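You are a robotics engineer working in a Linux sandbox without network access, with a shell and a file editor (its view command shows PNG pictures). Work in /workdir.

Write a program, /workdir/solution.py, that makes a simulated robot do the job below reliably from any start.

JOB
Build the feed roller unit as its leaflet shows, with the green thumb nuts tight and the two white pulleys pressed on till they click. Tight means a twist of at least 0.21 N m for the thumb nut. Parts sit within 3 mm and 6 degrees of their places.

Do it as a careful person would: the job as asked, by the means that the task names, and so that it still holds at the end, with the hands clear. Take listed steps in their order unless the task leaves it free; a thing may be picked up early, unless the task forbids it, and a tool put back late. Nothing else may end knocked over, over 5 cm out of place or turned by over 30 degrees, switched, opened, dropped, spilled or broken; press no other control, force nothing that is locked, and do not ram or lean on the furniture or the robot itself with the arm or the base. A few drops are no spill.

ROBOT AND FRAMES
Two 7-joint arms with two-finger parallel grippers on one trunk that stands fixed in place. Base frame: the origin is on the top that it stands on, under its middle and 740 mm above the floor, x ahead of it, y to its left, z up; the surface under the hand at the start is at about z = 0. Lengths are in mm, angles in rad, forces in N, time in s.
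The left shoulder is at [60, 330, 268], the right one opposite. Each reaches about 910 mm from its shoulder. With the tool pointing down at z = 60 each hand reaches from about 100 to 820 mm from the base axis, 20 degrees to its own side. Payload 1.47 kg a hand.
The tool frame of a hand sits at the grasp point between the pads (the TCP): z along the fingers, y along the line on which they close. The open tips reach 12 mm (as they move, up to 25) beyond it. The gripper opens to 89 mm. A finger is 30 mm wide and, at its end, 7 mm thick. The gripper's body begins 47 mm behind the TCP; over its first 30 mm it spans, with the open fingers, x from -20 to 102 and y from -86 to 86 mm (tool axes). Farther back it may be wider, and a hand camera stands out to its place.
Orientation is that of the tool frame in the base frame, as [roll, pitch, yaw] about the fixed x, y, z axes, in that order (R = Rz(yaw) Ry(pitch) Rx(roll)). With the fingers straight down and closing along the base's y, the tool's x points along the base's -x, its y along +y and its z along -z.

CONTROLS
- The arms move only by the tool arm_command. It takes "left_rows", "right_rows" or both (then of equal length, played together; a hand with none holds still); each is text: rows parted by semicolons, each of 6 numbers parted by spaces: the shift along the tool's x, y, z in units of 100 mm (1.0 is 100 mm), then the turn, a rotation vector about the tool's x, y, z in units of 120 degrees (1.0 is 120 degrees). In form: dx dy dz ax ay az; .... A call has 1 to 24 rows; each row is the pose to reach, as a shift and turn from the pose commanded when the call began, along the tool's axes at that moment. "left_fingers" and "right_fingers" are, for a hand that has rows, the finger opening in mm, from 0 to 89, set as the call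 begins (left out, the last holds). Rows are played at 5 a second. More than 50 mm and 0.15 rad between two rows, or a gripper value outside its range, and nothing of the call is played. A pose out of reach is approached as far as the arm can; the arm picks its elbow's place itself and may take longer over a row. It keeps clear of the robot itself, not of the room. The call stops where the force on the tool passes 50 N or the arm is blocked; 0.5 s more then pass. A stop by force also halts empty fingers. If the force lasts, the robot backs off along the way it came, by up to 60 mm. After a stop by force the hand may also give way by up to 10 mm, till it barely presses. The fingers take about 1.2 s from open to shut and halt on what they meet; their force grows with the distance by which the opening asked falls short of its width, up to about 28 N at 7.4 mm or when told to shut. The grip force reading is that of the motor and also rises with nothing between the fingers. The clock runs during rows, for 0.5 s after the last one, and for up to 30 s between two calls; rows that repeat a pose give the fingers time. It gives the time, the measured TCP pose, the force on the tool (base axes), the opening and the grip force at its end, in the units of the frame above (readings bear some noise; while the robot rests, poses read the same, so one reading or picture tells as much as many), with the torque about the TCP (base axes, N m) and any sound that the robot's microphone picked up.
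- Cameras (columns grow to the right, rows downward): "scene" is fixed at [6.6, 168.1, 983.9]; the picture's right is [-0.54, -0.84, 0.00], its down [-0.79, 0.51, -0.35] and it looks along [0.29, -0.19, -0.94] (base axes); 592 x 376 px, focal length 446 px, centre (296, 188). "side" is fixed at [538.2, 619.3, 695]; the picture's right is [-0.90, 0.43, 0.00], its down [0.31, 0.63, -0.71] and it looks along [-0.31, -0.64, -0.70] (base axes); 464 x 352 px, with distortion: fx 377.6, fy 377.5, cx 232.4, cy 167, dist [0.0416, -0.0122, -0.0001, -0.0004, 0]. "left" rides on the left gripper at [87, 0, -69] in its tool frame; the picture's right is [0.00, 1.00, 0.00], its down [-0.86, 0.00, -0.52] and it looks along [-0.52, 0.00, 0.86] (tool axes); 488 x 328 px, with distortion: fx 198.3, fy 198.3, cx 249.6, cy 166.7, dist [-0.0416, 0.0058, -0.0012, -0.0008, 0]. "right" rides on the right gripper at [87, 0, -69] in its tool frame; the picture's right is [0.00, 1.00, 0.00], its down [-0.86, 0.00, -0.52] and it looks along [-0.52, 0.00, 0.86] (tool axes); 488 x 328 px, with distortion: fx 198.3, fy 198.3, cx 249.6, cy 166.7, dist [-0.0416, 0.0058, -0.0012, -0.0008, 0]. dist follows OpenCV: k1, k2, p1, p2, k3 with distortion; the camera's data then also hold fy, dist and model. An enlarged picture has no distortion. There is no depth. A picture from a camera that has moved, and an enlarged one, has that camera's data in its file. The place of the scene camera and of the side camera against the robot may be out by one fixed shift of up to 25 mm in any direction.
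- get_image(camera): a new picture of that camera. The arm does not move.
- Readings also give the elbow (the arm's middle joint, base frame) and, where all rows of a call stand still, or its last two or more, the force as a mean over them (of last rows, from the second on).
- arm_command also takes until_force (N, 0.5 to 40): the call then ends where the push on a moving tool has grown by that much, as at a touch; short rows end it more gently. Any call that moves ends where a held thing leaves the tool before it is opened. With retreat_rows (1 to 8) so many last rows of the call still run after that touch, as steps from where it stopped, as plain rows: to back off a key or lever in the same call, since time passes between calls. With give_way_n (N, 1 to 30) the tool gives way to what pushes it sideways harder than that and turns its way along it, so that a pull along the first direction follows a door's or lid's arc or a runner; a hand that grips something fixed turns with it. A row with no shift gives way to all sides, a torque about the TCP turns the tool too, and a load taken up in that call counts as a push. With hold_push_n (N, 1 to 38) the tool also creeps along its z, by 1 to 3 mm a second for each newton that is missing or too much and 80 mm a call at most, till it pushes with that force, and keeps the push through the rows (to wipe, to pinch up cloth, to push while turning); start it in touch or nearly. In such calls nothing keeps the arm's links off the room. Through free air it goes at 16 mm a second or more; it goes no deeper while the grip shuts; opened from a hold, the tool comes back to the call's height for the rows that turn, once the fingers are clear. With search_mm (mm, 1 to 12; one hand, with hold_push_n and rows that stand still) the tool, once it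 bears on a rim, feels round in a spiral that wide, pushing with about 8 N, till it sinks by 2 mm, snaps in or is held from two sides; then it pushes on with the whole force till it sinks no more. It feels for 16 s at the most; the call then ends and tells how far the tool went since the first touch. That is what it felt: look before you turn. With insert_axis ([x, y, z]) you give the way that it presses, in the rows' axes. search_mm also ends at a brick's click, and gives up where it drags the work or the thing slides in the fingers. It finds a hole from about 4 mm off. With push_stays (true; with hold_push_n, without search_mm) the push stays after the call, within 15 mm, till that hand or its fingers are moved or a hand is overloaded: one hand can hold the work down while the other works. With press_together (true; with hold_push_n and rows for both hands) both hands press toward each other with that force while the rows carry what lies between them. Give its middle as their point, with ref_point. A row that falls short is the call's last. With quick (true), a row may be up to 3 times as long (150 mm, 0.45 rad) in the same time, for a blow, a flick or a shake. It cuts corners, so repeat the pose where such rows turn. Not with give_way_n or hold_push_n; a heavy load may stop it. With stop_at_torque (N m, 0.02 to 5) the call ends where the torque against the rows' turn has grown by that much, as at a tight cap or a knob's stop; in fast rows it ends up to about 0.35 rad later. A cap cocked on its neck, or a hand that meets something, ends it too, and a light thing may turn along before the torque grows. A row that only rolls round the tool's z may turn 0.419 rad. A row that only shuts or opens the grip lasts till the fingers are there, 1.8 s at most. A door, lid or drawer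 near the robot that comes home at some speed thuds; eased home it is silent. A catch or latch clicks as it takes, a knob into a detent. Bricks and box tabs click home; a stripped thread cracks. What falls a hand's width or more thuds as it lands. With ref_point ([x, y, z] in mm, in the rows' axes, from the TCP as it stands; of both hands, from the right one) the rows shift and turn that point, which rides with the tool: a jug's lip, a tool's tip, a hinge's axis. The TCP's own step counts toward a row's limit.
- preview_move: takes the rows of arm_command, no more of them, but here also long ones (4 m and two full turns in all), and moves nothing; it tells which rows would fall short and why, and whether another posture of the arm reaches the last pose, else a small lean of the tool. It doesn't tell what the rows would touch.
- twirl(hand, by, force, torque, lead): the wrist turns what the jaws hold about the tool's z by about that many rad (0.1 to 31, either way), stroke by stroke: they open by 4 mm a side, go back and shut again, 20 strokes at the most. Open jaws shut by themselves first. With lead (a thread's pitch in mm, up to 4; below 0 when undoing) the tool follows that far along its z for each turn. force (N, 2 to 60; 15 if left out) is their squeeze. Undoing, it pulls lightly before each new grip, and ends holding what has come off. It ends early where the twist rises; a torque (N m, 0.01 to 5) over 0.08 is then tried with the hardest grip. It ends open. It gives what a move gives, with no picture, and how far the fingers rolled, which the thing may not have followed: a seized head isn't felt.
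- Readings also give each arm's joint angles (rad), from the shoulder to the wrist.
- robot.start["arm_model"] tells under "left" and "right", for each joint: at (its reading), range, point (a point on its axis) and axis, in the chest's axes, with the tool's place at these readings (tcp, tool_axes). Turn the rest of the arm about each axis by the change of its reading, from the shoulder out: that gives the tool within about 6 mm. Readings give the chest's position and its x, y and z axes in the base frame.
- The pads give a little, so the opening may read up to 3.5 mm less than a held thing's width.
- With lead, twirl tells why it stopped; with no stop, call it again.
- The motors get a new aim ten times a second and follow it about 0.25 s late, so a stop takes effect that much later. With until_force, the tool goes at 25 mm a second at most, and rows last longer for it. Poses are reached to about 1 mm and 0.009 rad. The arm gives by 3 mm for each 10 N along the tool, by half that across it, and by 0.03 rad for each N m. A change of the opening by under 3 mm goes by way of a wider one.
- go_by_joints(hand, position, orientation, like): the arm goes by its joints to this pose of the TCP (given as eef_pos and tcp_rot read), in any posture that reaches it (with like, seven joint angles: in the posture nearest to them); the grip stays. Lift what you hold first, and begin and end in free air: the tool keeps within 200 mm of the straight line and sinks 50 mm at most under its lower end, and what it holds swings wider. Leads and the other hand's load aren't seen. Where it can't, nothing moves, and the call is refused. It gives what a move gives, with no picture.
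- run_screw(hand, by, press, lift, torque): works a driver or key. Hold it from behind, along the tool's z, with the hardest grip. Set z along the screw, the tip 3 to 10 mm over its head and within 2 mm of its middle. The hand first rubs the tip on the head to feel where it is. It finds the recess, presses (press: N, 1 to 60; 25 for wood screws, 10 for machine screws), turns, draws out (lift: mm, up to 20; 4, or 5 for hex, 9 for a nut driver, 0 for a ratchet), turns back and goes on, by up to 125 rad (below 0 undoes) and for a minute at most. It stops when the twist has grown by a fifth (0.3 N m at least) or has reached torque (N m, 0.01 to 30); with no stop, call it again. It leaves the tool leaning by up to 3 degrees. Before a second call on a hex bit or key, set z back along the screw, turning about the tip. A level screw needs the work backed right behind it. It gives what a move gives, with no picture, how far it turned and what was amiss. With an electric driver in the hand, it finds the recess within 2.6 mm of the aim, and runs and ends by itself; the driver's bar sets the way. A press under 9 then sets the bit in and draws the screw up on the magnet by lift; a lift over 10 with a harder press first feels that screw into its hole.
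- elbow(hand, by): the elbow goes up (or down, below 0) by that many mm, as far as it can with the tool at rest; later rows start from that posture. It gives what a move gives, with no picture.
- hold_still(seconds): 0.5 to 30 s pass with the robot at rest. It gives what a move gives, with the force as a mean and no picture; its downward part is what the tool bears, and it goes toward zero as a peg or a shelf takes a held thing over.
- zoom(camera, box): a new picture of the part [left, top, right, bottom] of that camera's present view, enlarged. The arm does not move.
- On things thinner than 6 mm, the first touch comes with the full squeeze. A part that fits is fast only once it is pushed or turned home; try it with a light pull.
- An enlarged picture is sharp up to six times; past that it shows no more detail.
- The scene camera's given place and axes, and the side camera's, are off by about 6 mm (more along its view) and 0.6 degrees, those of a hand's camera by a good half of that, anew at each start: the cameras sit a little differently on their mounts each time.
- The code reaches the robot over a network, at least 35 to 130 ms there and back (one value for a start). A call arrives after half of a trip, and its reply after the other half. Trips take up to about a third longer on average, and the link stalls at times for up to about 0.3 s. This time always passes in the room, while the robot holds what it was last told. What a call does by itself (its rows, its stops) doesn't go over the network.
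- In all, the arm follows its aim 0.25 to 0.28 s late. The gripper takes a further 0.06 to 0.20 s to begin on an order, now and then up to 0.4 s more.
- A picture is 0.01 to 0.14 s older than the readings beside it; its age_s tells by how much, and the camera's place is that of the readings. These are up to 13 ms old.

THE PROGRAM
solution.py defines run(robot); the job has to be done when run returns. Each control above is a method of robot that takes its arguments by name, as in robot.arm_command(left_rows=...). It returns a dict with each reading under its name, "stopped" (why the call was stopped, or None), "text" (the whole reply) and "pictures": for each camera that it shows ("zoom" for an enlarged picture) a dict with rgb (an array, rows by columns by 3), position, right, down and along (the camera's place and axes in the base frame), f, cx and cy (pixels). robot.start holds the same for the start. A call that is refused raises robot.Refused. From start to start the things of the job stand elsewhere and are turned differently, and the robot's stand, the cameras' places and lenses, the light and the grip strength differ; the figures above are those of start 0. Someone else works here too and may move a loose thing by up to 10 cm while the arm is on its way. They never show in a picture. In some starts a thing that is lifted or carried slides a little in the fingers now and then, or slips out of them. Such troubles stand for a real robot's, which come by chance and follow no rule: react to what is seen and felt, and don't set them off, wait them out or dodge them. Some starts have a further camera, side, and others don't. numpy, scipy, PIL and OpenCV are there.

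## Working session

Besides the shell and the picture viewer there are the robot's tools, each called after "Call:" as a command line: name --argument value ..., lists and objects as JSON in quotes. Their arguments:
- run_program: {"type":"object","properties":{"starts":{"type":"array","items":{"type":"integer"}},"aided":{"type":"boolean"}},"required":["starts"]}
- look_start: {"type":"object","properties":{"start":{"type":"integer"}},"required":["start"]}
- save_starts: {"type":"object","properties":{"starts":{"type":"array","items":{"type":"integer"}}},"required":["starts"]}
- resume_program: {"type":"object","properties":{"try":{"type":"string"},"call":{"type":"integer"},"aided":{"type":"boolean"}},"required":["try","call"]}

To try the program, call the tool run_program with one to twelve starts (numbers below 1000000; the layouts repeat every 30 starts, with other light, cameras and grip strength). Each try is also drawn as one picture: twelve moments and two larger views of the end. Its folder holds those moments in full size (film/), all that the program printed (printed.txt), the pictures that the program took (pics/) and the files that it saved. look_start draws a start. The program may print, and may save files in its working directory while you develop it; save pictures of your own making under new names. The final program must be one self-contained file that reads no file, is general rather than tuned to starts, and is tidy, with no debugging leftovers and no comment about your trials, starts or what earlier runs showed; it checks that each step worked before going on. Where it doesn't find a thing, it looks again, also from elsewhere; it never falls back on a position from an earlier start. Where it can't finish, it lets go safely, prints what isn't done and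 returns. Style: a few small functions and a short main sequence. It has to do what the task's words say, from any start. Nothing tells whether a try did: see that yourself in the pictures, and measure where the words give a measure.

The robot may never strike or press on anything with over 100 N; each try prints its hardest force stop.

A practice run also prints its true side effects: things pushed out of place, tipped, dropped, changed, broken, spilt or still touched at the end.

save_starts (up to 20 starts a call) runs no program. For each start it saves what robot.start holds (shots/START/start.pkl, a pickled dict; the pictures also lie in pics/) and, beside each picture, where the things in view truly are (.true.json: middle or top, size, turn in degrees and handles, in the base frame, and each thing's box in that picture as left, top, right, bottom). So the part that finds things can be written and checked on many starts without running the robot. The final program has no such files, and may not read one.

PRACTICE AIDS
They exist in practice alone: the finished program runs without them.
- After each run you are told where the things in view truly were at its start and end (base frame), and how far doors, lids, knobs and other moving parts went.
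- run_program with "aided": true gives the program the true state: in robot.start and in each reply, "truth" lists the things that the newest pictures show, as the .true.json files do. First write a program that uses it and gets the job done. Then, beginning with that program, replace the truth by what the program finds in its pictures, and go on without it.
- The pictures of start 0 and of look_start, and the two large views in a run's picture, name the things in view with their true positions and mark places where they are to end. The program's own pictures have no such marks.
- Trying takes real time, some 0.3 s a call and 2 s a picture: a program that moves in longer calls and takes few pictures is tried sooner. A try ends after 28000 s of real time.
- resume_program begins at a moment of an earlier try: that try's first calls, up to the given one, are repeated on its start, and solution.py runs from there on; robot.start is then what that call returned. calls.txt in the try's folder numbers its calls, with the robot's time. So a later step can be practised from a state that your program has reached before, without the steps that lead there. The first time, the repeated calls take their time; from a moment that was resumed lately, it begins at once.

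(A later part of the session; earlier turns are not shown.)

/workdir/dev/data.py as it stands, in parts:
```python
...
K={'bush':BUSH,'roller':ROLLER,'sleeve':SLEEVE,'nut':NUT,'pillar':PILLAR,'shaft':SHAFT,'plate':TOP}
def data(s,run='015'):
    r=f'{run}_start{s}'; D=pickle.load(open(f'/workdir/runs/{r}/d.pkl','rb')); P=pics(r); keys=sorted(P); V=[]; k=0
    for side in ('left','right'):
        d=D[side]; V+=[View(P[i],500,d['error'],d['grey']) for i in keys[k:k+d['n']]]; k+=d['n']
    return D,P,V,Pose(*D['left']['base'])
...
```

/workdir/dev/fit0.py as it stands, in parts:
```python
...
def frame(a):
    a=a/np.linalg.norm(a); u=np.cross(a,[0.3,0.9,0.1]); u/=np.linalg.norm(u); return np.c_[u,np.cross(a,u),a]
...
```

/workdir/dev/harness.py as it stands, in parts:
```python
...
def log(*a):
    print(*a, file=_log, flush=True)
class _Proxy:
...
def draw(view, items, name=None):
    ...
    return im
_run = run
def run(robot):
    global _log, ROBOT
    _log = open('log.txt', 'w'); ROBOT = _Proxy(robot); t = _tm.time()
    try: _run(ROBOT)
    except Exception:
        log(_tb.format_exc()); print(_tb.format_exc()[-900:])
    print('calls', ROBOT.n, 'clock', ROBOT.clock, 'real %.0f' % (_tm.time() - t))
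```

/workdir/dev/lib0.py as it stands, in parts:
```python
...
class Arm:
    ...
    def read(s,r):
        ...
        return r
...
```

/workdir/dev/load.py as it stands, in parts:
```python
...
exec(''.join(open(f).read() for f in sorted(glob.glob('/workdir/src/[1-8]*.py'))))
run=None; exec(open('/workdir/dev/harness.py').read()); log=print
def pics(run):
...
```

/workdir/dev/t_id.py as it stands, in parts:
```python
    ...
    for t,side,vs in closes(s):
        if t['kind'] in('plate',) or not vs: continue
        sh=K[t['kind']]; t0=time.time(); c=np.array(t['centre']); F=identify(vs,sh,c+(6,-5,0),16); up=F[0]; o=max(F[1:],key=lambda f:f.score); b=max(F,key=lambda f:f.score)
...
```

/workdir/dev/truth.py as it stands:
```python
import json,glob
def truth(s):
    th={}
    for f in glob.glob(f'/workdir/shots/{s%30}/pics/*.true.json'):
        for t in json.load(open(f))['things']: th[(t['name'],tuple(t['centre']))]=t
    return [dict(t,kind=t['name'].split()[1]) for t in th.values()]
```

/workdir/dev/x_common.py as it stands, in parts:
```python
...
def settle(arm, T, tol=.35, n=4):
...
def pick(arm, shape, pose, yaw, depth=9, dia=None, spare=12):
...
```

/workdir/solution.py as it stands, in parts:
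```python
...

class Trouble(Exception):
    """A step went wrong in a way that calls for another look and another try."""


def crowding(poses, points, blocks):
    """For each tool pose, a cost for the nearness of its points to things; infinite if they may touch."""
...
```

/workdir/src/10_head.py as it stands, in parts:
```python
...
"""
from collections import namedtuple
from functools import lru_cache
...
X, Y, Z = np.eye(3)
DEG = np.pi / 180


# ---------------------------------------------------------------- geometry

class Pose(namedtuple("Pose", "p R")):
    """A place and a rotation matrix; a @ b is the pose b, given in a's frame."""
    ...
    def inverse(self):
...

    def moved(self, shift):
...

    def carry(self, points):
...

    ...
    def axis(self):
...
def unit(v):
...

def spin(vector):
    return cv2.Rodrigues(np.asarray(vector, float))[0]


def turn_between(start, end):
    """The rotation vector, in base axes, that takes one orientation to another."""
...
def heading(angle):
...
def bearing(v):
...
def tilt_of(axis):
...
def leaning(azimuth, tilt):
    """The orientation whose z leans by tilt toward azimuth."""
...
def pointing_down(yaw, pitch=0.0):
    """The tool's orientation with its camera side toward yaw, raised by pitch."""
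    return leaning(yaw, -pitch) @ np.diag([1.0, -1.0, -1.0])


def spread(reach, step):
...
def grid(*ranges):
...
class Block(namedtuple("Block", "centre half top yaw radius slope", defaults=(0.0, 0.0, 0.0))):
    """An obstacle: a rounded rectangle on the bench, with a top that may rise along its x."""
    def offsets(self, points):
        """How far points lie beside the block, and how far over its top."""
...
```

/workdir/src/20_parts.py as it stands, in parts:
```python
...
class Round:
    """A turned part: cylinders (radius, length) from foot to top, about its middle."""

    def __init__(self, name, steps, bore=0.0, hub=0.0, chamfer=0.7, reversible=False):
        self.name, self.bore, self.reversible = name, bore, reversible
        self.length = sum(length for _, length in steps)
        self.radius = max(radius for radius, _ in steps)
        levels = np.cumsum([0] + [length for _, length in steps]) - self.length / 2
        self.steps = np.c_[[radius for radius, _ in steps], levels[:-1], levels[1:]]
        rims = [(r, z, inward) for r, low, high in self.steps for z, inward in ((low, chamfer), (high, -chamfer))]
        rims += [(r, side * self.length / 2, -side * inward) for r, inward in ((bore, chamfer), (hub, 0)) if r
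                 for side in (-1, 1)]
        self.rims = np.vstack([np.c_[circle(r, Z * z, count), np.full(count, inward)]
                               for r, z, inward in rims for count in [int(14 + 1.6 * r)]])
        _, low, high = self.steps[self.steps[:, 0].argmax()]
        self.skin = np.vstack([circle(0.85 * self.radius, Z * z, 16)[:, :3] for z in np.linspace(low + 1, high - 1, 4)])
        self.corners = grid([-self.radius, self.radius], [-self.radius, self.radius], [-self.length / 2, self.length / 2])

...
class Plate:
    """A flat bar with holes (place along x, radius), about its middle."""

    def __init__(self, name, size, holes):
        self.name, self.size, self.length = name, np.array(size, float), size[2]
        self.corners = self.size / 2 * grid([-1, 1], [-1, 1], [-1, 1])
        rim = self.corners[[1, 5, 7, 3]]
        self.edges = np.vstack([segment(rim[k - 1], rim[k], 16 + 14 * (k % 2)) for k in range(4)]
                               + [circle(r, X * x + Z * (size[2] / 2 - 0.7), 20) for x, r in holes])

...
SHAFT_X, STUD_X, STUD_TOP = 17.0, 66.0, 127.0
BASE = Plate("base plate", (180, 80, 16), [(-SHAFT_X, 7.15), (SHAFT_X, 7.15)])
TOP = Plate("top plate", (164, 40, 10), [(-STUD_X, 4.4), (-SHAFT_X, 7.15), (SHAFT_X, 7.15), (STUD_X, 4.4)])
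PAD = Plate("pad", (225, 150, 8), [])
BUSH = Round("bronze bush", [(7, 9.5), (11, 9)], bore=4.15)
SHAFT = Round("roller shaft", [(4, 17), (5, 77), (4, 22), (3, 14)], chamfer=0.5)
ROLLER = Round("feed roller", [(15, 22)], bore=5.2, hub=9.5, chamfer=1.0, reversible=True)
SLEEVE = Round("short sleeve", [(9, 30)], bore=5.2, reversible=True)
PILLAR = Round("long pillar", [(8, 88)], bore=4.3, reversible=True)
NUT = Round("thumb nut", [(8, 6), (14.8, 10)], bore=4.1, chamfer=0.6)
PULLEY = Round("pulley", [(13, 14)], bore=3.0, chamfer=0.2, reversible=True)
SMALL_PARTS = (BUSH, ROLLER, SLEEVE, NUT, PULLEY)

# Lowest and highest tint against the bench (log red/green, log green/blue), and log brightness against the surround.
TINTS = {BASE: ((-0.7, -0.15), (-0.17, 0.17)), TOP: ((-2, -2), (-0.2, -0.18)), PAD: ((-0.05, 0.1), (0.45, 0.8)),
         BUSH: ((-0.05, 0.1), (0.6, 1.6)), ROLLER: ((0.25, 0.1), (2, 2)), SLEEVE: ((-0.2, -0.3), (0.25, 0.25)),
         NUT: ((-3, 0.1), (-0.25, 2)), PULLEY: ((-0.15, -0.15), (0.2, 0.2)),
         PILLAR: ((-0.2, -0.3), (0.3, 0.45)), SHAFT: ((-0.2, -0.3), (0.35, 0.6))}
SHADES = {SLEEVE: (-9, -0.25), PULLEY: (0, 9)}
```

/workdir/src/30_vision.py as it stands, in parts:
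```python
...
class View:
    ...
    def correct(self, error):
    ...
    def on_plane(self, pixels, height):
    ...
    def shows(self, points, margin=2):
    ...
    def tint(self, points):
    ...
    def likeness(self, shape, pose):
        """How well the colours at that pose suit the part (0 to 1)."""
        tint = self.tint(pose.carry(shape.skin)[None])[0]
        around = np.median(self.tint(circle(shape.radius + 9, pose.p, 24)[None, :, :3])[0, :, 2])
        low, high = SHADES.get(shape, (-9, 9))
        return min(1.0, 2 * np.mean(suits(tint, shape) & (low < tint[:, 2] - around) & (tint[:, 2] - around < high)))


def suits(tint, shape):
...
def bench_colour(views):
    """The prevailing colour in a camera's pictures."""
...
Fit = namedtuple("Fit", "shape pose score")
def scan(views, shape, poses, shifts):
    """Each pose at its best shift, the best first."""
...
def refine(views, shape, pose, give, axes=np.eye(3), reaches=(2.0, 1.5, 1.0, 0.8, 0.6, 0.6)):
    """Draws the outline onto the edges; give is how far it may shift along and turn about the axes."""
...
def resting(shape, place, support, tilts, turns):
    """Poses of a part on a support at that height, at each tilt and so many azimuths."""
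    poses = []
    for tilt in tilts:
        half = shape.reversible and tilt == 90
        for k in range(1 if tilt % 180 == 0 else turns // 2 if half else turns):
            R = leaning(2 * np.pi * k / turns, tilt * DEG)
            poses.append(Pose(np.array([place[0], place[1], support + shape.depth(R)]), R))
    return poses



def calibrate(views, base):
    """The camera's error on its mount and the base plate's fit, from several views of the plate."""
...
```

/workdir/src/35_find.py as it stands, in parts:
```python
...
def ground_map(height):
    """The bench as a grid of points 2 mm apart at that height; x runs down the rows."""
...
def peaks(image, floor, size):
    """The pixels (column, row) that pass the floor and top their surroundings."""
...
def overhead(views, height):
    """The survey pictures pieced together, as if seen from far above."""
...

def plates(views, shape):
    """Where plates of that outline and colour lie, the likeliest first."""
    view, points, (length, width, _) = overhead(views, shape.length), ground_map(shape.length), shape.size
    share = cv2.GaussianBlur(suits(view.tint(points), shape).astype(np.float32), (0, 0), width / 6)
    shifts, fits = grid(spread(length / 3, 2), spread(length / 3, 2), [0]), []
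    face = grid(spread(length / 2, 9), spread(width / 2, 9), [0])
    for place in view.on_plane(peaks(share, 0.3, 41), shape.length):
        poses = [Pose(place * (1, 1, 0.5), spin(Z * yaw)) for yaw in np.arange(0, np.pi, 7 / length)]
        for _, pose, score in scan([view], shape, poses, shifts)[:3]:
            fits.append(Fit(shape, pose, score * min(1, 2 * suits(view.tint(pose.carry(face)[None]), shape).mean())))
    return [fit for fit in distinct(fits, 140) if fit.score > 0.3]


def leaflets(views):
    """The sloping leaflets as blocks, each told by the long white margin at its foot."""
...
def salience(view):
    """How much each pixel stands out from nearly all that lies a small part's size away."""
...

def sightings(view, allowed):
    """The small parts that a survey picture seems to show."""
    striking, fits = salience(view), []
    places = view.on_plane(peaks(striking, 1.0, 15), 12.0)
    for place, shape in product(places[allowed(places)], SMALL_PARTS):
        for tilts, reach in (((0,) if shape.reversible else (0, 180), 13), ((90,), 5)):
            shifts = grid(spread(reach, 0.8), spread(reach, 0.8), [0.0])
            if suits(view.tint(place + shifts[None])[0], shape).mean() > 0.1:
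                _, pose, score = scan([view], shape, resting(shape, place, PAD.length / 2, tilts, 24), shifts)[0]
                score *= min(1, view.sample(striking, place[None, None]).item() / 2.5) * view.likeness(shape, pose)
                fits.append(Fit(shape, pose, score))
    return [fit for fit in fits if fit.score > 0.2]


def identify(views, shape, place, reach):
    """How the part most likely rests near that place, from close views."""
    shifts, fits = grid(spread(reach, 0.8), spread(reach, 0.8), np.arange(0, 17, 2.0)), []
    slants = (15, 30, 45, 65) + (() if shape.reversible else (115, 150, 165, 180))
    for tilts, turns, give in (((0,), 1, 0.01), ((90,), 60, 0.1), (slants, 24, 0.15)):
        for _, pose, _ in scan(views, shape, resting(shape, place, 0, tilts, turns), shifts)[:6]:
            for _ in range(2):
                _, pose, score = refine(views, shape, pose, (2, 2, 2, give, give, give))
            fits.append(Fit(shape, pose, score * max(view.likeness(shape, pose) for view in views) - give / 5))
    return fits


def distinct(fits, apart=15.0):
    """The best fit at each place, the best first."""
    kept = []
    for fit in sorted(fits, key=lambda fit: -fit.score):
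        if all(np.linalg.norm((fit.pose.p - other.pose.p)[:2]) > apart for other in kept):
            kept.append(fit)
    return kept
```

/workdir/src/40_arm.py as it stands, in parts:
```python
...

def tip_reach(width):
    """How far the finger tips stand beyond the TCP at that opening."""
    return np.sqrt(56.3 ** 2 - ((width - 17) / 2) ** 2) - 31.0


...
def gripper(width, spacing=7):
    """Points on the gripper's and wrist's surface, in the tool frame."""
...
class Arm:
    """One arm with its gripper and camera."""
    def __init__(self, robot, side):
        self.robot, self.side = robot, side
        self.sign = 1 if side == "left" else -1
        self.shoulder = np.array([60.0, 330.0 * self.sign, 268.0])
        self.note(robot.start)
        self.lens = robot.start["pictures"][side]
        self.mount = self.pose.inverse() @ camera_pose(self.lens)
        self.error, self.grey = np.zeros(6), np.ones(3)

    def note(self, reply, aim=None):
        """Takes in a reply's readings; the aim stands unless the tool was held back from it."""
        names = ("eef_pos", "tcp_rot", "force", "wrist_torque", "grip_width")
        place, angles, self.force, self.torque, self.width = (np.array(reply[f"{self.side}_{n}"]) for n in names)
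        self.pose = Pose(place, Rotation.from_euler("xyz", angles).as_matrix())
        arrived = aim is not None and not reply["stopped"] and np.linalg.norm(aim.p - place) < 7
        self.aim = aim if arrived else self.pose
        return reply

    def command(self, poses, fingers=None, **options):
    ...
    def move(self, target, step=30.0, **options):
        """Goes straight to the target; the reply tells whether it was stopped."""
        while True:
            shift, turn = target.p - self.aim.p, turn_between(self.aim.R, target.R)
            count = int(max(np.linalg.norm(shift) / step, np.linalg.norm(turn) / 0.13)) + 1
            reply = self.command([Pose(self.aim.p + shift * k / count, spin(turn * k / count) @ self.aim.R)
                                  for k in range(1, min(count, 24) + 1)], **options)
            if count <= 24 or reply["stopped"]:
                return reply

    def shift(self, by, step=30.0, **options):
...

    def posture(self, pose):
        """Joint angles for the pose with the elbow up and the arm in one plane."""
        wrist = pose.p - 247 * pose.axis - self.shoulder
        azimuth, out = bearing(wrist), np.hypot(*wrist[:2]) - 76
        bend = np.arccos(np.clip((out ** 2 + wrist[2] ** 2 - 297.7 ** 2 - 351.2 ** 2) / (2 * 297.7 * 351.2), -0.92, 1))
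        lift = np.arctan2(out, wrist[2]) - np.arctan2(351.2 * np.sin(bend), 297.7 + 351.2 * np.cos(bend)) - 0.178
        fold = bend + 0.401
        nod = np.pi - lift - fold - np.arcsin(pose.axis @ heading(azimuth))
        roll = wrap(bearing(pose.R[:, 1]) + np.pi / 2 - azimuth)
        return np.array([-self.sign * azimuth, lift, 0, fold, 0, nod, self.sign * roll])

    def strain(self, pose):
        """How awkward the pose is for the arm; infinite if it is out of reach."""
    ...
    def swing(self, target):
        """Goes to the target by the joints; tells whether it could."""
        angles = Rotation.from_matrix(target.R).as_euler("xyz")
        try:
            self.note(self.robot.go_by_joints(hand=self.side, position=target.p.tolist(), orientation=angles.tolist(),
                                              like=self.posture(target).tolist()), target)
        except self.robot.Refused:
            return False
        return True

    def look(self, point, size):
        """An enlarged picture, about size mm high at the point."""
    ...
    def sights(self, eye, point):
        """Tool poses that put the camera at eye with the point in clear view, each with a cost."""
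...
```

View /workdir/v/a.png

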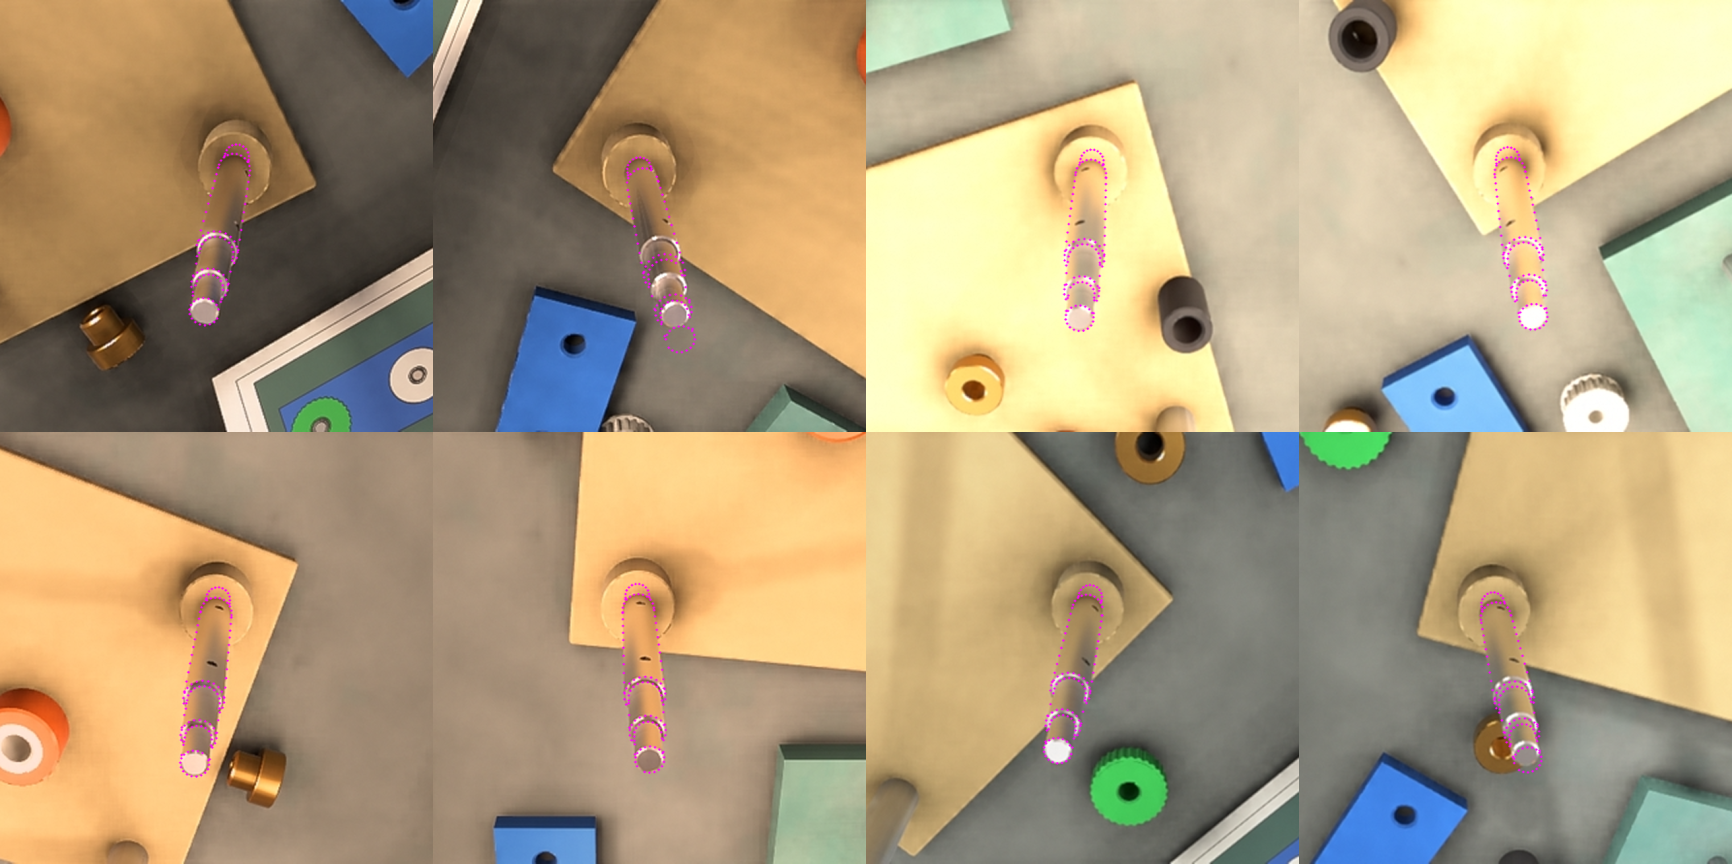

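```bash
cd /workdir; python3 - <<'EOF'
s=open('src/35_find.py').read()
a=s.index('def identify'); b=s.index('def distinct')
s=s[:a]+'''def settle(views, shape, pose, give):
    """The fit nearest to a rough pose, which may tilt by about give."""
    for reach in (4, 1.6):
        pose = scan(views, shape, [pose], grid(*[spread(reach, reach / 4)] * 3))[0].pose
    for _ in range(2):
        _, pose, score = refine(views, shape, pose, (2, 2, 2, give, give, give))
    return Fit(shape, pose, score * max(view.likeness(shape, pose) for view in views) - give / 5)


def identify(views, shape, place, reach):
    """How the part most likely rests near that place, from close views."""
    shifts, fits = grid(spread(reach, 0.8), spread(reach, 0.8), np.arange(-1, 18, 1.5)), []
    slants = (15, 30, 45, 65) + (() if shape.reversible else (115, 150, 165, 180))
    for tilts, turns, give in (((0,), 1, 0.01), ((90,), 60, 0.1), (slants, 24, 0.15)):
        rough = scan(views, shape, resting(shape, place, 0, tilts, turns), shifts)
        fits += [settle(views, shape, fit.pose, give) for fit in rough[:12]]
    return fits


'''+s[b:]
open('src/35_find.py','w').write(s)
EOF
cd dev; sed -i "s/if t\['kind'\] in('plate',) or not vs: continue/if not vs or not (t.get('tilt',0) or t['kind']=='shaft'): continue/" t_id.py
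export OMP_NUM_THREADS=1 OPENBLAS_NUM_THREADS=1; timeout 550 python3 t_id.py a 3 7 13 15 & timeout 550 python3 t_id.py b 8 9 21 24 > /tmp/o2; wait; cat /tmp/o2
```

```text
3 bush tilt 90 z 11.0 | up 0.49 other 0.67 t93 | d [-0.4  0.9 -1. ] 6s [(0.53, 92)]
3 roller tilt 90 z 15.0 | up 0.33 other 0.77 t91 | d [ 0.5  0.3 -0.7] 4s [(0.47, 90)]
3 nut tilt 90 z 15.0 | up 0.47 other 0.64 t89 | d [-0.1 -0.8 -1.3] 6s [(0.57, 90)]
3 shaft tilt 0 z 75.0 | up 0.69 other 0.49 t179 | d [0.1 0.8 0.1] 9s [(0.49, 180)]
7 shaft tilt 0 z 75.0 | up 0.66 other 0.41 t179 | d [-0.9 -0.2 -0.8] 9s [(0.41, 180)]
13 bush tilt 90 z 11.0 | up 0.40 other 0.69 t86 | d [-0.4  0.  -1.3] 5s [(0.52, 65)]
13 shaft tilt 0 z 75.0 | up 0.74 other 0.42 t179 | d [-0.9 -0.9 -0.2] 8s [(0.42, 180)]
15 sleeve tilt 90 z 9.0 | up 0.29 other 0.69 t88 | d [ 1.3  1.1 -0.6] 3s [(0.42, 88)]
15 shaft tilt 0 z 75.0 | up 0.67 other 0.46 t179 | d [ 0.   0.9 -0.7] 8s [(0.46, 180)]
8 sleeve tilt 90 z 9.0 | up 0.32 other 0.63 t90 | d [-2.4  0.9 -5.8] 3s [(0.38, 46)]
8 bush tilt 90 z 11.0 | up 0.44 other 0.67 t89 | d [-0.1 -0.6 -1.2] 5s [(0.55, 92)]
8 shaft tilt 0 z 75.0 | up 0.71 other 0.46 t179 | d [-0.6  0.8 -1.2] 9s [(0.46, 180)]
9 bush tilt 66 z 10.0 | up 0.43 other 0.69 t64 | d [-1.   0.6 -1.3] 6s [(0.45, 93)]
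9 shaft tilt 0 z 75.0 | up 0.70 other 0.46 t14 | d [ 0.7 -1.1  0.2] 9s [(0.41, 179)]
21 bush tilt 65 z 10.0 | up 0.46 other 0.74 t64 | d [ 1.7  0.9 -1.4] 6s [(0.47, 92)]
21 shaft tilt 0 z 75.0 | up 0.47 other 0.44 t179 | d [-1.9  2.7  8.7] 8s [(0.44, 180)]
24 roller tilt 28 z 17.0 | up 0.44 other 0.76 t27 | d [-0.8  0.5 -0.9] 4s [(0.46, 88)]
24 shaft tilt 0 z 75.0 | up 0.71 other 0.41 t179 | d [ 1.7  0.7 -0.9] 9s [(0.41, 180)]
```

```bash
cd /workdir; python3 - <<'EOF'
import pickle
d=pickle.load(open('shots/0/start.pkl','rb'))
print([j['range'] for j in d['arm_model']['left']['joints']] if 'joints' in d['arm_model']['left'] else d['arm_model']['left'])
EOF
grep -n "IN\|thud\|left the" runs/014_start0/log.txt | cut -c1-260 | head -40; grep -n "search_mm" -A3 runs/014_start0/log.txt | cut -c1-500 | head -20; cd dev; python3 - <<'EOF'
from data import *
for s in (8,15,21):
    D,P,V,base=data(s)
    for size in (80,84,88,92):
      for h in (15,20,25,30):
        B=Plate('b',(size,size,h),[]); p=Pose(np.array([308,base.p[1]-368,h/2]),np.eye(3)); W=[v for v in V if v.shows(p.p,40)]
        f=scan(W,B,[p],grid(spread(8,.5),spread(8,.5),[0.]))[0]
        if f.score>.4: print(s,len(W),size,h,f.pose.p,round(f.score,2))
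    for z in range(30,75,5):
        R=Round('p',[(7.5,1)]); p=Pose(np.array([331,base.p[1]-345,z]),np.eye(3)); print(z,round(scan(W,R,[p],grid(spread(4,.5),spread(4,.5),[0.]))[0].score,2),end='; ')
    print()
EOF
```

```text
{'at': [1.05418, -0.3372, -0.36442, 2.01044, -0.11921, 1.44862, -2.41798], 'range': [[-3.05433, 3.05433], [-2.02458, 2.05949], [-3.05433, 3.05433], [-0.05236, 3.15905], [-3.05433, 3.05433], [-1.65806, 3.10669], [-3.05433, 3.05433]], 'point': [[60.0, 330.0, 0.0], [60.0, 330.0, 0.0], [12.1, 414.3, 276.5], [51.2, 383.3, 292.8], [319.2, 159.0, 327.4], [319.2, 159.0, 327.4], [376.2, 108.8, 230.4]], 'axis': [[0.0, 0.0, -1.0], [0.8695, 0.494, 0.0], [0.1635, -0.2877, -0.9437], [0.6462, 0.754, -0.118], [-0.7441, 0.6568, 0.1218], [0.6618, 0.7497, 0.0001], [0.0, -0.0001, 1.0]], 'slides': [False, False, False, False, False, False, False], 'tcp': [376.2, 108.8, 80.6], 'tool_axes': [[-1.0, -0.0004, 0.0], [-0.0004, 1.0, 0.0001], [0.0, 0.0001, -1.0]]}
36:IN bronze bush [ 0.36 -0.25  8.26]
50:IN2 bronze bush [-0.94  0.35  0.06]
76:IN bronze bush [ 0.48 -0.42 -1.56]
102:IN roller shaft [ 0.39 -0.98  1.08]
128:IN roller shaft [ 0.2  -0.77 -1.86]
151:  #109 go_by_joints hand=left position=[262.61  27.24 205.84] orientation=[-3.14 -0.    1.57] -> t179 p [307.2, 61.7, 208.8] F [0.6, 0.8, 0.9] T [-0.02, 0.06, 0.0] w 0.2 22.5 stopped: the held thing left the tool; the commanded pose is now the measured one
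155:IN feed roller [ 1.49  0.26 65.3 ]
169:IN2 feed roller [ 3.39  0.36 65.3 ]
194:IN feed roller [0.   0.58 1.3 ]
221:IN short sleeve [ 0.74 -0.33  1.1 ]
240:  #169 arm_command left_rows=6:[   0.      0.   -159.37    0.      0.      0.  ] -> t286 p [338.0, -0.4, 229.4] F [0.4, -0.4, 0.0] T [-0.01, 0.02, -0.04] w 0.0 9.8  {'heard': 'thud'}
244:  #171 go_by_joints hand=left position=[262.98  -8.98 213.47] orientation=[ 3.14 -0.   -1.57] -> t287 p [337.2, -0.8, 229.6] F [0.1, -0.1, 0.4] T [0.03, -0.02, 0.0] w 0.0 23.0 stopped: the held thing left the tool; the commanded pose is now the measured on
248:IN short sleeve [ 1.52 -1.82 62.1 ]
262:IN2 short sleeve [ 3.42 -2.22 62.1 ]
37:  #30 arm_command hold_push_n=10 search_mm=3 left_rows=1:[0. 0. 0. 0. 0. 0.] -> t58 p [261.0, 27.3, 42.7] F [-0.8, -0.4, 1.2] T [-0.01, 0.01, -0.01] w 21.4 27.6 stopped in row 1: it sank and bears again, or is held from two sides; the commanded pose is now the measured o {'the left tool went since the first touch': [-1.0, 0.5, -8.2], 'stopped in row 1 (left hand)': 'it sank and bears again, or is held from two sides; the commanded pose is now the measured one'}
38-clock: 57.9
39-left_eef_pos: [261.0, 27.3, 42.7]
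40-left_tcp_rot: [3.136, 0.007, 1.22]
--
156:  #112 arm_command hold_push_n=10 search_mm=3 left_rows=1:[0. 0. 0. 0. 0. 0.] -> t202 p [266.0, 27.6, 162.3] F [-0.1, 0.0, 8.2] T [0.02, 0.04, -0.03] w 0.2 23.0  {'the left tool went since the first touch': [1.1, 1.8, 0.0]}
157-clock: 201.8
158-left_eef_pos: [266.0, 27.6, 162.3]
159-left_tcp_rot: [-3.136, 0.009, 1.567]
--
249:  #174 arm_command hold_push_n=10 search_mm=3 left_rows=1:[0. 0. 0. 0. 0. 0.] -> t311 p [266.4, -11.2, 159.1] F [0.0, 0.1, 7.6] T [0.01, 0.02, 0.02] w 0.0 22.4  {'the left tool went since the first touch': [2.2, 0.3, 0.0]}
250-clock: 311.1
251-left_eef_pos: [266.4, -11.2, 159.1]
252-left_tcp_rot: [-3.138, -0.002, -1.581]
8 2 80 15 [ 307.   -358.64    7.5 ] 0.47
8 2 80 20 [ 311.   -358.64   10.  ] 0.45
8 2 80 25 [ 309.5  -358.64   12.5 ] 0.44
8 2 80 30 [ 311.   -359.64   15.  ] 0.54
8 2 84 15 [ 309.   -360.64    7.5 ] 0.81
8 2 84 20 [ 309.5  -359.64   10.  ] 0.7
8 2 84 25 [ 311.   -360.64   12.5 ] 0.55
8 2 84 30 [ 312.   -361.64   15.  ] 0.51
8 2 88 15 [ 310.5  -358.64    7.5 ] 0.54
8 2 88 20 [ 306.5  -357.64   10.  ] 0.55
8 2 88 25 [ 313.5  -357.14   12.5 ] 0.56
8 2 88 30 [ 314.5  -356.64   15.  ] 0.57
8 2 92 15 [ 312.5  -356.14    7.5 ] 0.51
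8 2 92 20 [ 314.5  -355.64   10.  ] 0.5
8 2 92 25 [ 315.5  -355.64   12.5 ] 0.51
8 2 92 30 [ 316.   -354.64   15.  ] 0.52
30 0.77; 35 0.73; 40 0.77; 45 0.77; 50 0.72; 55 0.7; 60 0.67; 65 0.6; 70 0.48; 
15 2 80 15 [ 314.  -357.9    7.5] 0.43
15 2 80 20 [ 308.5 -358.4   10. ] 0.45
15 2 80 25 [ 310.  -358.4   12.5] 0.45
15 2 80 30 [ 311.5 -359.4   15. ] 0.62
15 2 84 15 [ 309.  -359.4    7.5] 0.77
15 2 84 20 [ 310.5 -359.4   10. ] 0.62
15 2 84 25 [ 311.5 -360.4   12.5] 0.5
15 2 84 30 [ 312.5 -359.9   15. ] 0.53
15 2 88 15 [ 310.5 -361.9    7.5] 0.55
15 2 88 20 [ 307.  -362.4   10. ] 0.53
15 2 88 25 [ 307.5 -362.9   12.5] 0.51
15 2 88 30 [ 311.  -355.4   15. ] 0.48
15 2 92 15 [ 307.5 -355.4    7.5] 0.5
15 2 92 20 [ 307.5 -354.9   10. ] 0.47
15 2 92 25 [ 308.  -353.9   12.5] 0.47
15 2 92 30 [ 309.  -353.4   15. ] 0.45
30 0.73; 35 0.69; 40 0.73; 45 0.73; 50 0.7; 55 0.63; 60 0.67; 65 0.47; 70 0.32; 
21 2 80 15 [ 306.5  -359.63    7.5 ] 0.48
21 2 80 20 [ 313.   -359.13   10.  ] 0.44
21 2 80 25 [ 309.   -359.63   12.5 ] 0.43
21 2 80 30 [ 310.   -361.13   15.  ] 0.55
21 2 84 15 [ 308.   -361.13    7.5 ] 0.82
21 2 84 20 [ 309.   -360.63   10.  ] 0.61
21 2 84 25 [ 311.   -361.13   12.5 ] 0.48
21 2 84 30 [ 312.   -362.13   15.  ] 0.5
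21 2 88 15 [ 310.   -363.13    7.5 ] 0.52
21 2 88 20 [ 306.5  -363.63   10.  ] 0.5
21 2 88 25 [ 306.5  -363.63   12.5 ] 0.47
21 2 88 30 [ 307.5  -364.13   15.  ] 0.43
21 2 92 15 [ 307.   -365.13    7.5 ] 0.42
21 2 92 20 [ 307.5  -365.13   10.  ] 0.41
21 2 92 30 [ 316.   -355.13   15.  ] 0.4
30 0.71; 35 0.71; 40 0.7; 45 0.75; 50 0.7; 55 0.71; 60 0.62; 65 0.53; 70 0.41; 
```

```bash
cd /workdir; python3 - <<'EOF'
s=open('src/10_head.py').read()
s=s.replace("from collections import namedtuple","from collections import Counter, namedtuple")
s=s.replace("DEG = np.pi / 180\n","DEG = np.pi / 180\nLEVEL = X + Y\nFLIP = np.diag([1.0, -1.0, -1.0])\n")
s=s.replace("leaning(yaw, -pitch) @ np.diag([1.0, -1.0, -1.0])","leaning(yaw, -pitch) @ FLIP")
s=s.replace('''def spin(vector):''','''def apart(a, b):
    """The level distance between places."""
    return np.linalg.norm((a - b) * LEVEL, axis=-1)


def spin(vector):''')
open('src/10_head.py','w').write(s)

s=open('src/20_parts.py').read()
s=s.replace('''    def __init__(self, name, steps, bore=0.0, hub=0.0, chamfer=0.7, reversible=False):
''','''    rolls = np.arange(0, 360, 12) * DEG

    def __init__(self, name, steps, bore=0.0, hub=0.0, chamfer=0.7, reversible=False):
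''')
s=s.replace('''        _, low, high = self.steps[self.steps[:, 0].argmax()]
''','''        self.width, self.long = 2 * self.radius, self.length > 50
        low, high = self.waist = self.steps[self.steps[:, 0].argmax(), 1:]
''')
s=s.replace('''    def __init__(self, name, size, holes):
        self.name, self.size, self.length = name, np.array(size, float), size[2]
''','''    rolls, reversible, long = (0.0, np.pi), True, False

    def __init__(self, name, size, holes=()):
        self.name, self.size = name, np.array(size, float)
        self.width, self.length, self.waist = size[1], size[2], (-size[2] / 2, size[2] / 2)
''')
s=s.replace('''PAD = Plate("pad", (225, 150, 8), [])
''','''PAD = Plate("pad", (225, 150, 8))
RACK = Plate("pin rack", (84, 84, 15))
''')
s=s.replace('''SMALL_PARTS = (BUSH, ROLLER, SLEEVE, NUT, PULLEY)
''','''
# The leaflet's steps: the part, its places along the base plate, the height of its middle
# over the base plate's top when it is home, and the height at which its foot first engages.
Step = namedtuple("Step", "shape places middle mouth")
ON_SHAFTS, ON_STUDS = (SHAFT_X, -SHAFT_X), (STUD_X, -STUD_X)
STEPS = [Step(BUSH, ON_SHAFTS, -0.25, 0), Step(SHAFT, ON_SHAFTS, 57, 9), Step(ROLLER, ON_SHAFTS, 20, 122),
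         Step(SLEEVE, ON_SHAFTS, 46, 122), Step(ROLLER, ON_SHAFTS, 72, 122), Step(PILLAR, ON_STUDS, 44, 111),
         Step(TOP, (0.0,), 93, 122), Step(NUT, ON_STUDS, 106, 111), Step(BUSH, ON_SHAFTS, 97.75, 122),
         Step(PULLEY, ON_SHAFTS, 115, 122)]
KIT = Counter(step.shape for step in STEPS for _ in step.places)
''')
s=s.replace("SHADES = {","TINTS[RACK] = TINTS[PAD]\nSHADES = {")
open('src/20_parts.py','w').write(s)

s=open('src/30_vision.py').read()
s=s.replace('''        """How well the colours at that pose suit the part (0 to 1)."""
''','''        """How well the colours at that pose suit the part (0 to 1)."""
        if isinstance(shape, Plate):
            face = grid(spread(shape.size[0] / 2, 9), spread(shape.size[1] / 2, 9), [shape.length / 2])
            return min(1.0, 2 * suits(self.tint(pose.carry(face)[None]), shape).mean())
''')
s=s.replace("    return poses\n\n\n\n","    return poses\n\n\n")
open('src/30_vision.py','w').write(s)

s=open('src/35_find.py').read()
s=s.replace('''    face = grid(spread(length / 2, 9), spread(width / 2, 9), [0])
''','')
s=s.replace('''score * min(1, 2 * suits(view.tint(pose.carry(face)[None]), shape).mean())))''','''score * view.likeness(shape, pose)))''')
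s=s.replace('''def plates(views, shape):
    """Where plates of that outline and colour lie, the likeliest first."""
    view, points, (length, width, _) = overhead(views, shape.length), ground_map(shape.length), shape.size
    share = cv2.GaussianBlur(suits(view.tint(points), shape).astype(np.float32), (0, 0), width / 6)
''','''def plates(views, shape, near=None):
    """Where plates of that outline and colour lie, the likeliest first."""
    view, points, (length, width, _) = overhead(views, shape.length), ground_map(shape.length), shape.size
    coloured = suits(view.tint(points), shape) & (near is None or apart(points, near) < 450)
    share = cv2.GaussianBlur(coloured.astype(np.float32), (0, 0), width / 6)
''')
a=s.index('def sightings'); 
s=s[:a]+'''def sightings(view, shapes, solids):
    """The turned parts that a survey picture seems to show, other than where it shows the known solids."""
    striking, fits = salience(view), []
    for pixel in peaks(striking, 1.0, 15):
        ray = view.on_plane(pixel, np.arange(6.0, 260, 4)[:, None])
        if any(block.gap(ray).min() < 2 for block in solids):
            continue
        strength = min(1, cv2.getRectSubPix(striking, (1, 1), pixel).item() / 2.5)
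        for shape in shapes:
            for tilts, reach in (((0,) if shape.reversible else (0, 180), 13), ((90,), 13 if shape.long else 5)):
                shifts = grid(spread(reach, 0.8), spread(reach, 0.8), [0.0])
                if suits(view.tint(ray[1] + shifts[None]), shape).mean() > 0.1:
                    poses = [pose.moved(view.on_plane(pixel, spot[2]) - spot)
                             for pose in resting(shape, (0, 0), PAD.length / 2, tilts, 60 if shape.long else 24)
                             for spot in pose.carry(Z * spread(shape.length / 2, 22)[:, None])]
                    _, pose, score = scan([view], shape, poses, shifts)[0]
                    fits.append(Fit(shape, pose, score * strength * view.likeness(shape, pose)))
    return [fit for fit in fits if fit.score > 0.15]


def settle(views, shape, pose, give):
    """The fit nearest to a rough pose, which may turn by about give."""
    for reach in (4, 1.6):
        pose = scan(views, shape, [pose], grid(*[spread(reach, reach / 4)] * 3))[0].pose
    for _ in range(2):
        _, pose, score = refine(views, shape, pose, (2, 2, 2, give, give, give))
    sunk = max(0, shape.depth(pose.R) - pose.p[2] - 3)
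    return Fit(shape, pose, score * max(view.likeness(shape, pose) for view in views) - give / 5 - sunk / 20)


def identify(views, shape, hint, toppled):
    """Fits of the part to close views of a hint: standing on either end, or else toppled."""
    shifts, fits = grid(spread(16, 0.8), spread(16, 0.8), spread(4, 1.3)), []
    if max(suits(view.tint(hint.p + shifts[None, ::7]), shape).mean() for view in views) < 0.05:
        return fits
    slants = (15, 30, 45, 65) + (() if shape.reversible else (115, 150, 165))
    kinds = [((90,), max(60, 2 * int(shape.length)), 0.1), (slants, 24, 0.15)]
    for tilts, turns, give in kinds if toppled else [((0,) if shape.reversible else (0, 180), 1, 0.01)]:
        poses = [pose for support in (1, 9, 17)[:3 - toppled] for pose in resting(shape, hint.p, support, tilts, turns)]
        fits += [settle(views, shape, fit.pose, give) for fit in scan(views, shape, poses, shifts)[:12]]
    return fits


def identify_plate(views, shape, hint):
    shifts = grid(spread(16, 0.8), spread(16, 0.8), np.arange(-1, 12, 1.5))
    poses = [Pose(hint.p, spin(Z * turn) @ hint.R) for turn in spread(0.1, 0.015)]
    return [settle(views, shape, fit.pose, 0.05) for fit in scan(views, shape, poses, shifts)[:5]]


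def best(fits):
    return max(fits, key=lambda fit: fit.score, default=Fit(None, None, 0.0))


def distinct(fits, distance=15.0):
    """The best fit at each place, the best first."""
    kept = []
    for fit in sorted(fits, key=lambda fit: -fit.score):
        if all(apart(fit.pose.p, other.pose.p) > distance for other in kept):
            kept.append(fit)
    return kept
'''
open('src/35_find.py','w').write(s)

s=open('src/40_arm.py').read()
s=s.replace('''        self.error, self.grey = np.zeros(6), np.ones(3)
''','''        self.error, self.grey, self.base = np.zeros(6), np.ones(3), None
''')
s=s.replace('''        arrived = aim is not None and not reply["stopped"] and np.linalg.norm(aim.p - place) < 7
        self.aim = aim if arrived else self.pose
''','''        self.arrived = aim is not None and not reply["stopped"] and np.linalg.norm(aim.p - place) < 7
        self.aim = aim if self.arrived else self.pose
''')
s=s.replace('''        """Goes straight to the target; the reply tells whether it was stopped."""''','''        """Goes straight to the target; tells whether it got there."""''')
s=s.replace('''            reply = self.command([Pose(self.aim.p + shift * k / count, spin(turn * k / count) @ self.aim.R)
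                                  for k in range(1, min(count, 24) + 1)], **options)
            if count <= 24 or reply["stopped"]:
                return reply
''','''            self.command([Pose(self.aim.p + shift * k / count, spin(turn * k / count) @ self.aim.R)
                          for k in range(1, min(count, 24) + 1)], **options)
            if count <= 24 or not self.arrived:
                return self.arrived
''')
s=s.replace('''        except self.robot.Refused:
            return False
        return True
''','''        except self.robot.Refused:
            return False
        return self.arrived
''')
s=s.replace('''    def posture(self''','''    def feel(self, push, reach):
        """Presses straight down and feels round for the way in."""
        return self.command([self.aim], hold_push_n=push, search_mm=reach, insert_axis=(-self.aim.R[2]).tolist())

    def twirl(self, **options):
        return self.note(self.robot.twirl(hand=self.side, **options))

    def posture(self''')
s=s.replace('''def tip_reach''','''class Trouble(Exception):
    """A step went wrong in a way that calls for another look and another try."""


def tip_reach''',1)
open('src/40_arm.py','w').write(s)
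EOF
cat > src/45_grasp.py <<'EOF'

# ----------------------------------------------------------- planning grips

SHOULDERS = np.array([(60.0, 330.0, 262.0), (60.0, -330.0, 262.0)])
ROBOT_BLOCKS = [Block((0, 0), (0, 0), 46, radius=52), Block((15, 0), (40, 35), 102),
                Block((0, 0), (0, 0), 2000, radius=30),
                *(Block(shoulder, (0, 0), 14, radius=65) for shoulder in SHOULDERS),
                *(Block(shoulder, (0, 0), 260, radius=55) for shoulder in SHOULDERS)]
SPARE = 8

Grip = namedtuple("Grip", "cost arm tool held pitch")


def crowding(poses, points, blocks):
    """For each tool pose, a cost for the nearness of its points to things; infinite if they may touch."""
    cost = np.zeros(len(poses))
    reach = np.linalg.norm(points, axis=1).max() + 60
    clouds = np.array([pose.carry(points) for pose in poses], np.float32)
    gaps = [np.linalg.norm(clouds - shoulder, axis=-1).min(1) - 108 for shoulder in SHOULDERS]
    gaps += [2 * clouds[..., 2].min(1)]
    gaps += [block.gap(clouds).min(1) for block in blocks if block.offsets(poses[0].p)[0] < reach]
    for gap in gaps:
        cost += np.where(gap < 1.5, np.inf, (10 / gap.clip(1.5, 20) - 0.5))
    return cost


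@lru_cache(maxsize=None)
def holds(shape, pitch):
    """The part's possible poses in the shut fingers, its axis pitched by so many degrees, with a cost for each."""
    R, tip, (low, high) = spin(Y * pitch * DEG) @ FLIP, tip_reach(shape.width), shape.waist
    waist = Z * np.arange(low + 0.25, high, 0.5)[:, None]
    anchor = R @ Z * (high - min((high - low) / 2, 12))
    enough = 20 if shape.long else min(10, 0.6 * (high - low))
    options = []
    for x, depth in product(range(-24, 25, 3) if pitch else [0], np.arange(-12, 24, 2 if pitch else 1)):
        held = Pose(np.array([x, 0, tip - depth]) - anchor, R)
        along, _, down = held.carry(waist).T
        inside = (np.minimum(15 - np.abs(along), tip - down) / 4).clip(0, 1) * (down > tip - 40)
        if inside.sum() > 5 and held.carry(shape.corners)[:, 2].min() > -42:
            under_foot = -shape.length / 2 - held.inverse().carry(grid([-15, 15], [0], [tip]))[:, 2].min()
            drop = max(0, under_foot + 2) if abs(pitch) < 75 else 0
            off_middle = abs(np.average(along, weights=inside))
            options.append((8 / min(inside.sum() / 2, enough) + depth / 50 + off_middle / 20 + (drop / 3) ** 2, held))
    return options


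def grips(part, arms, blocks, pitches):
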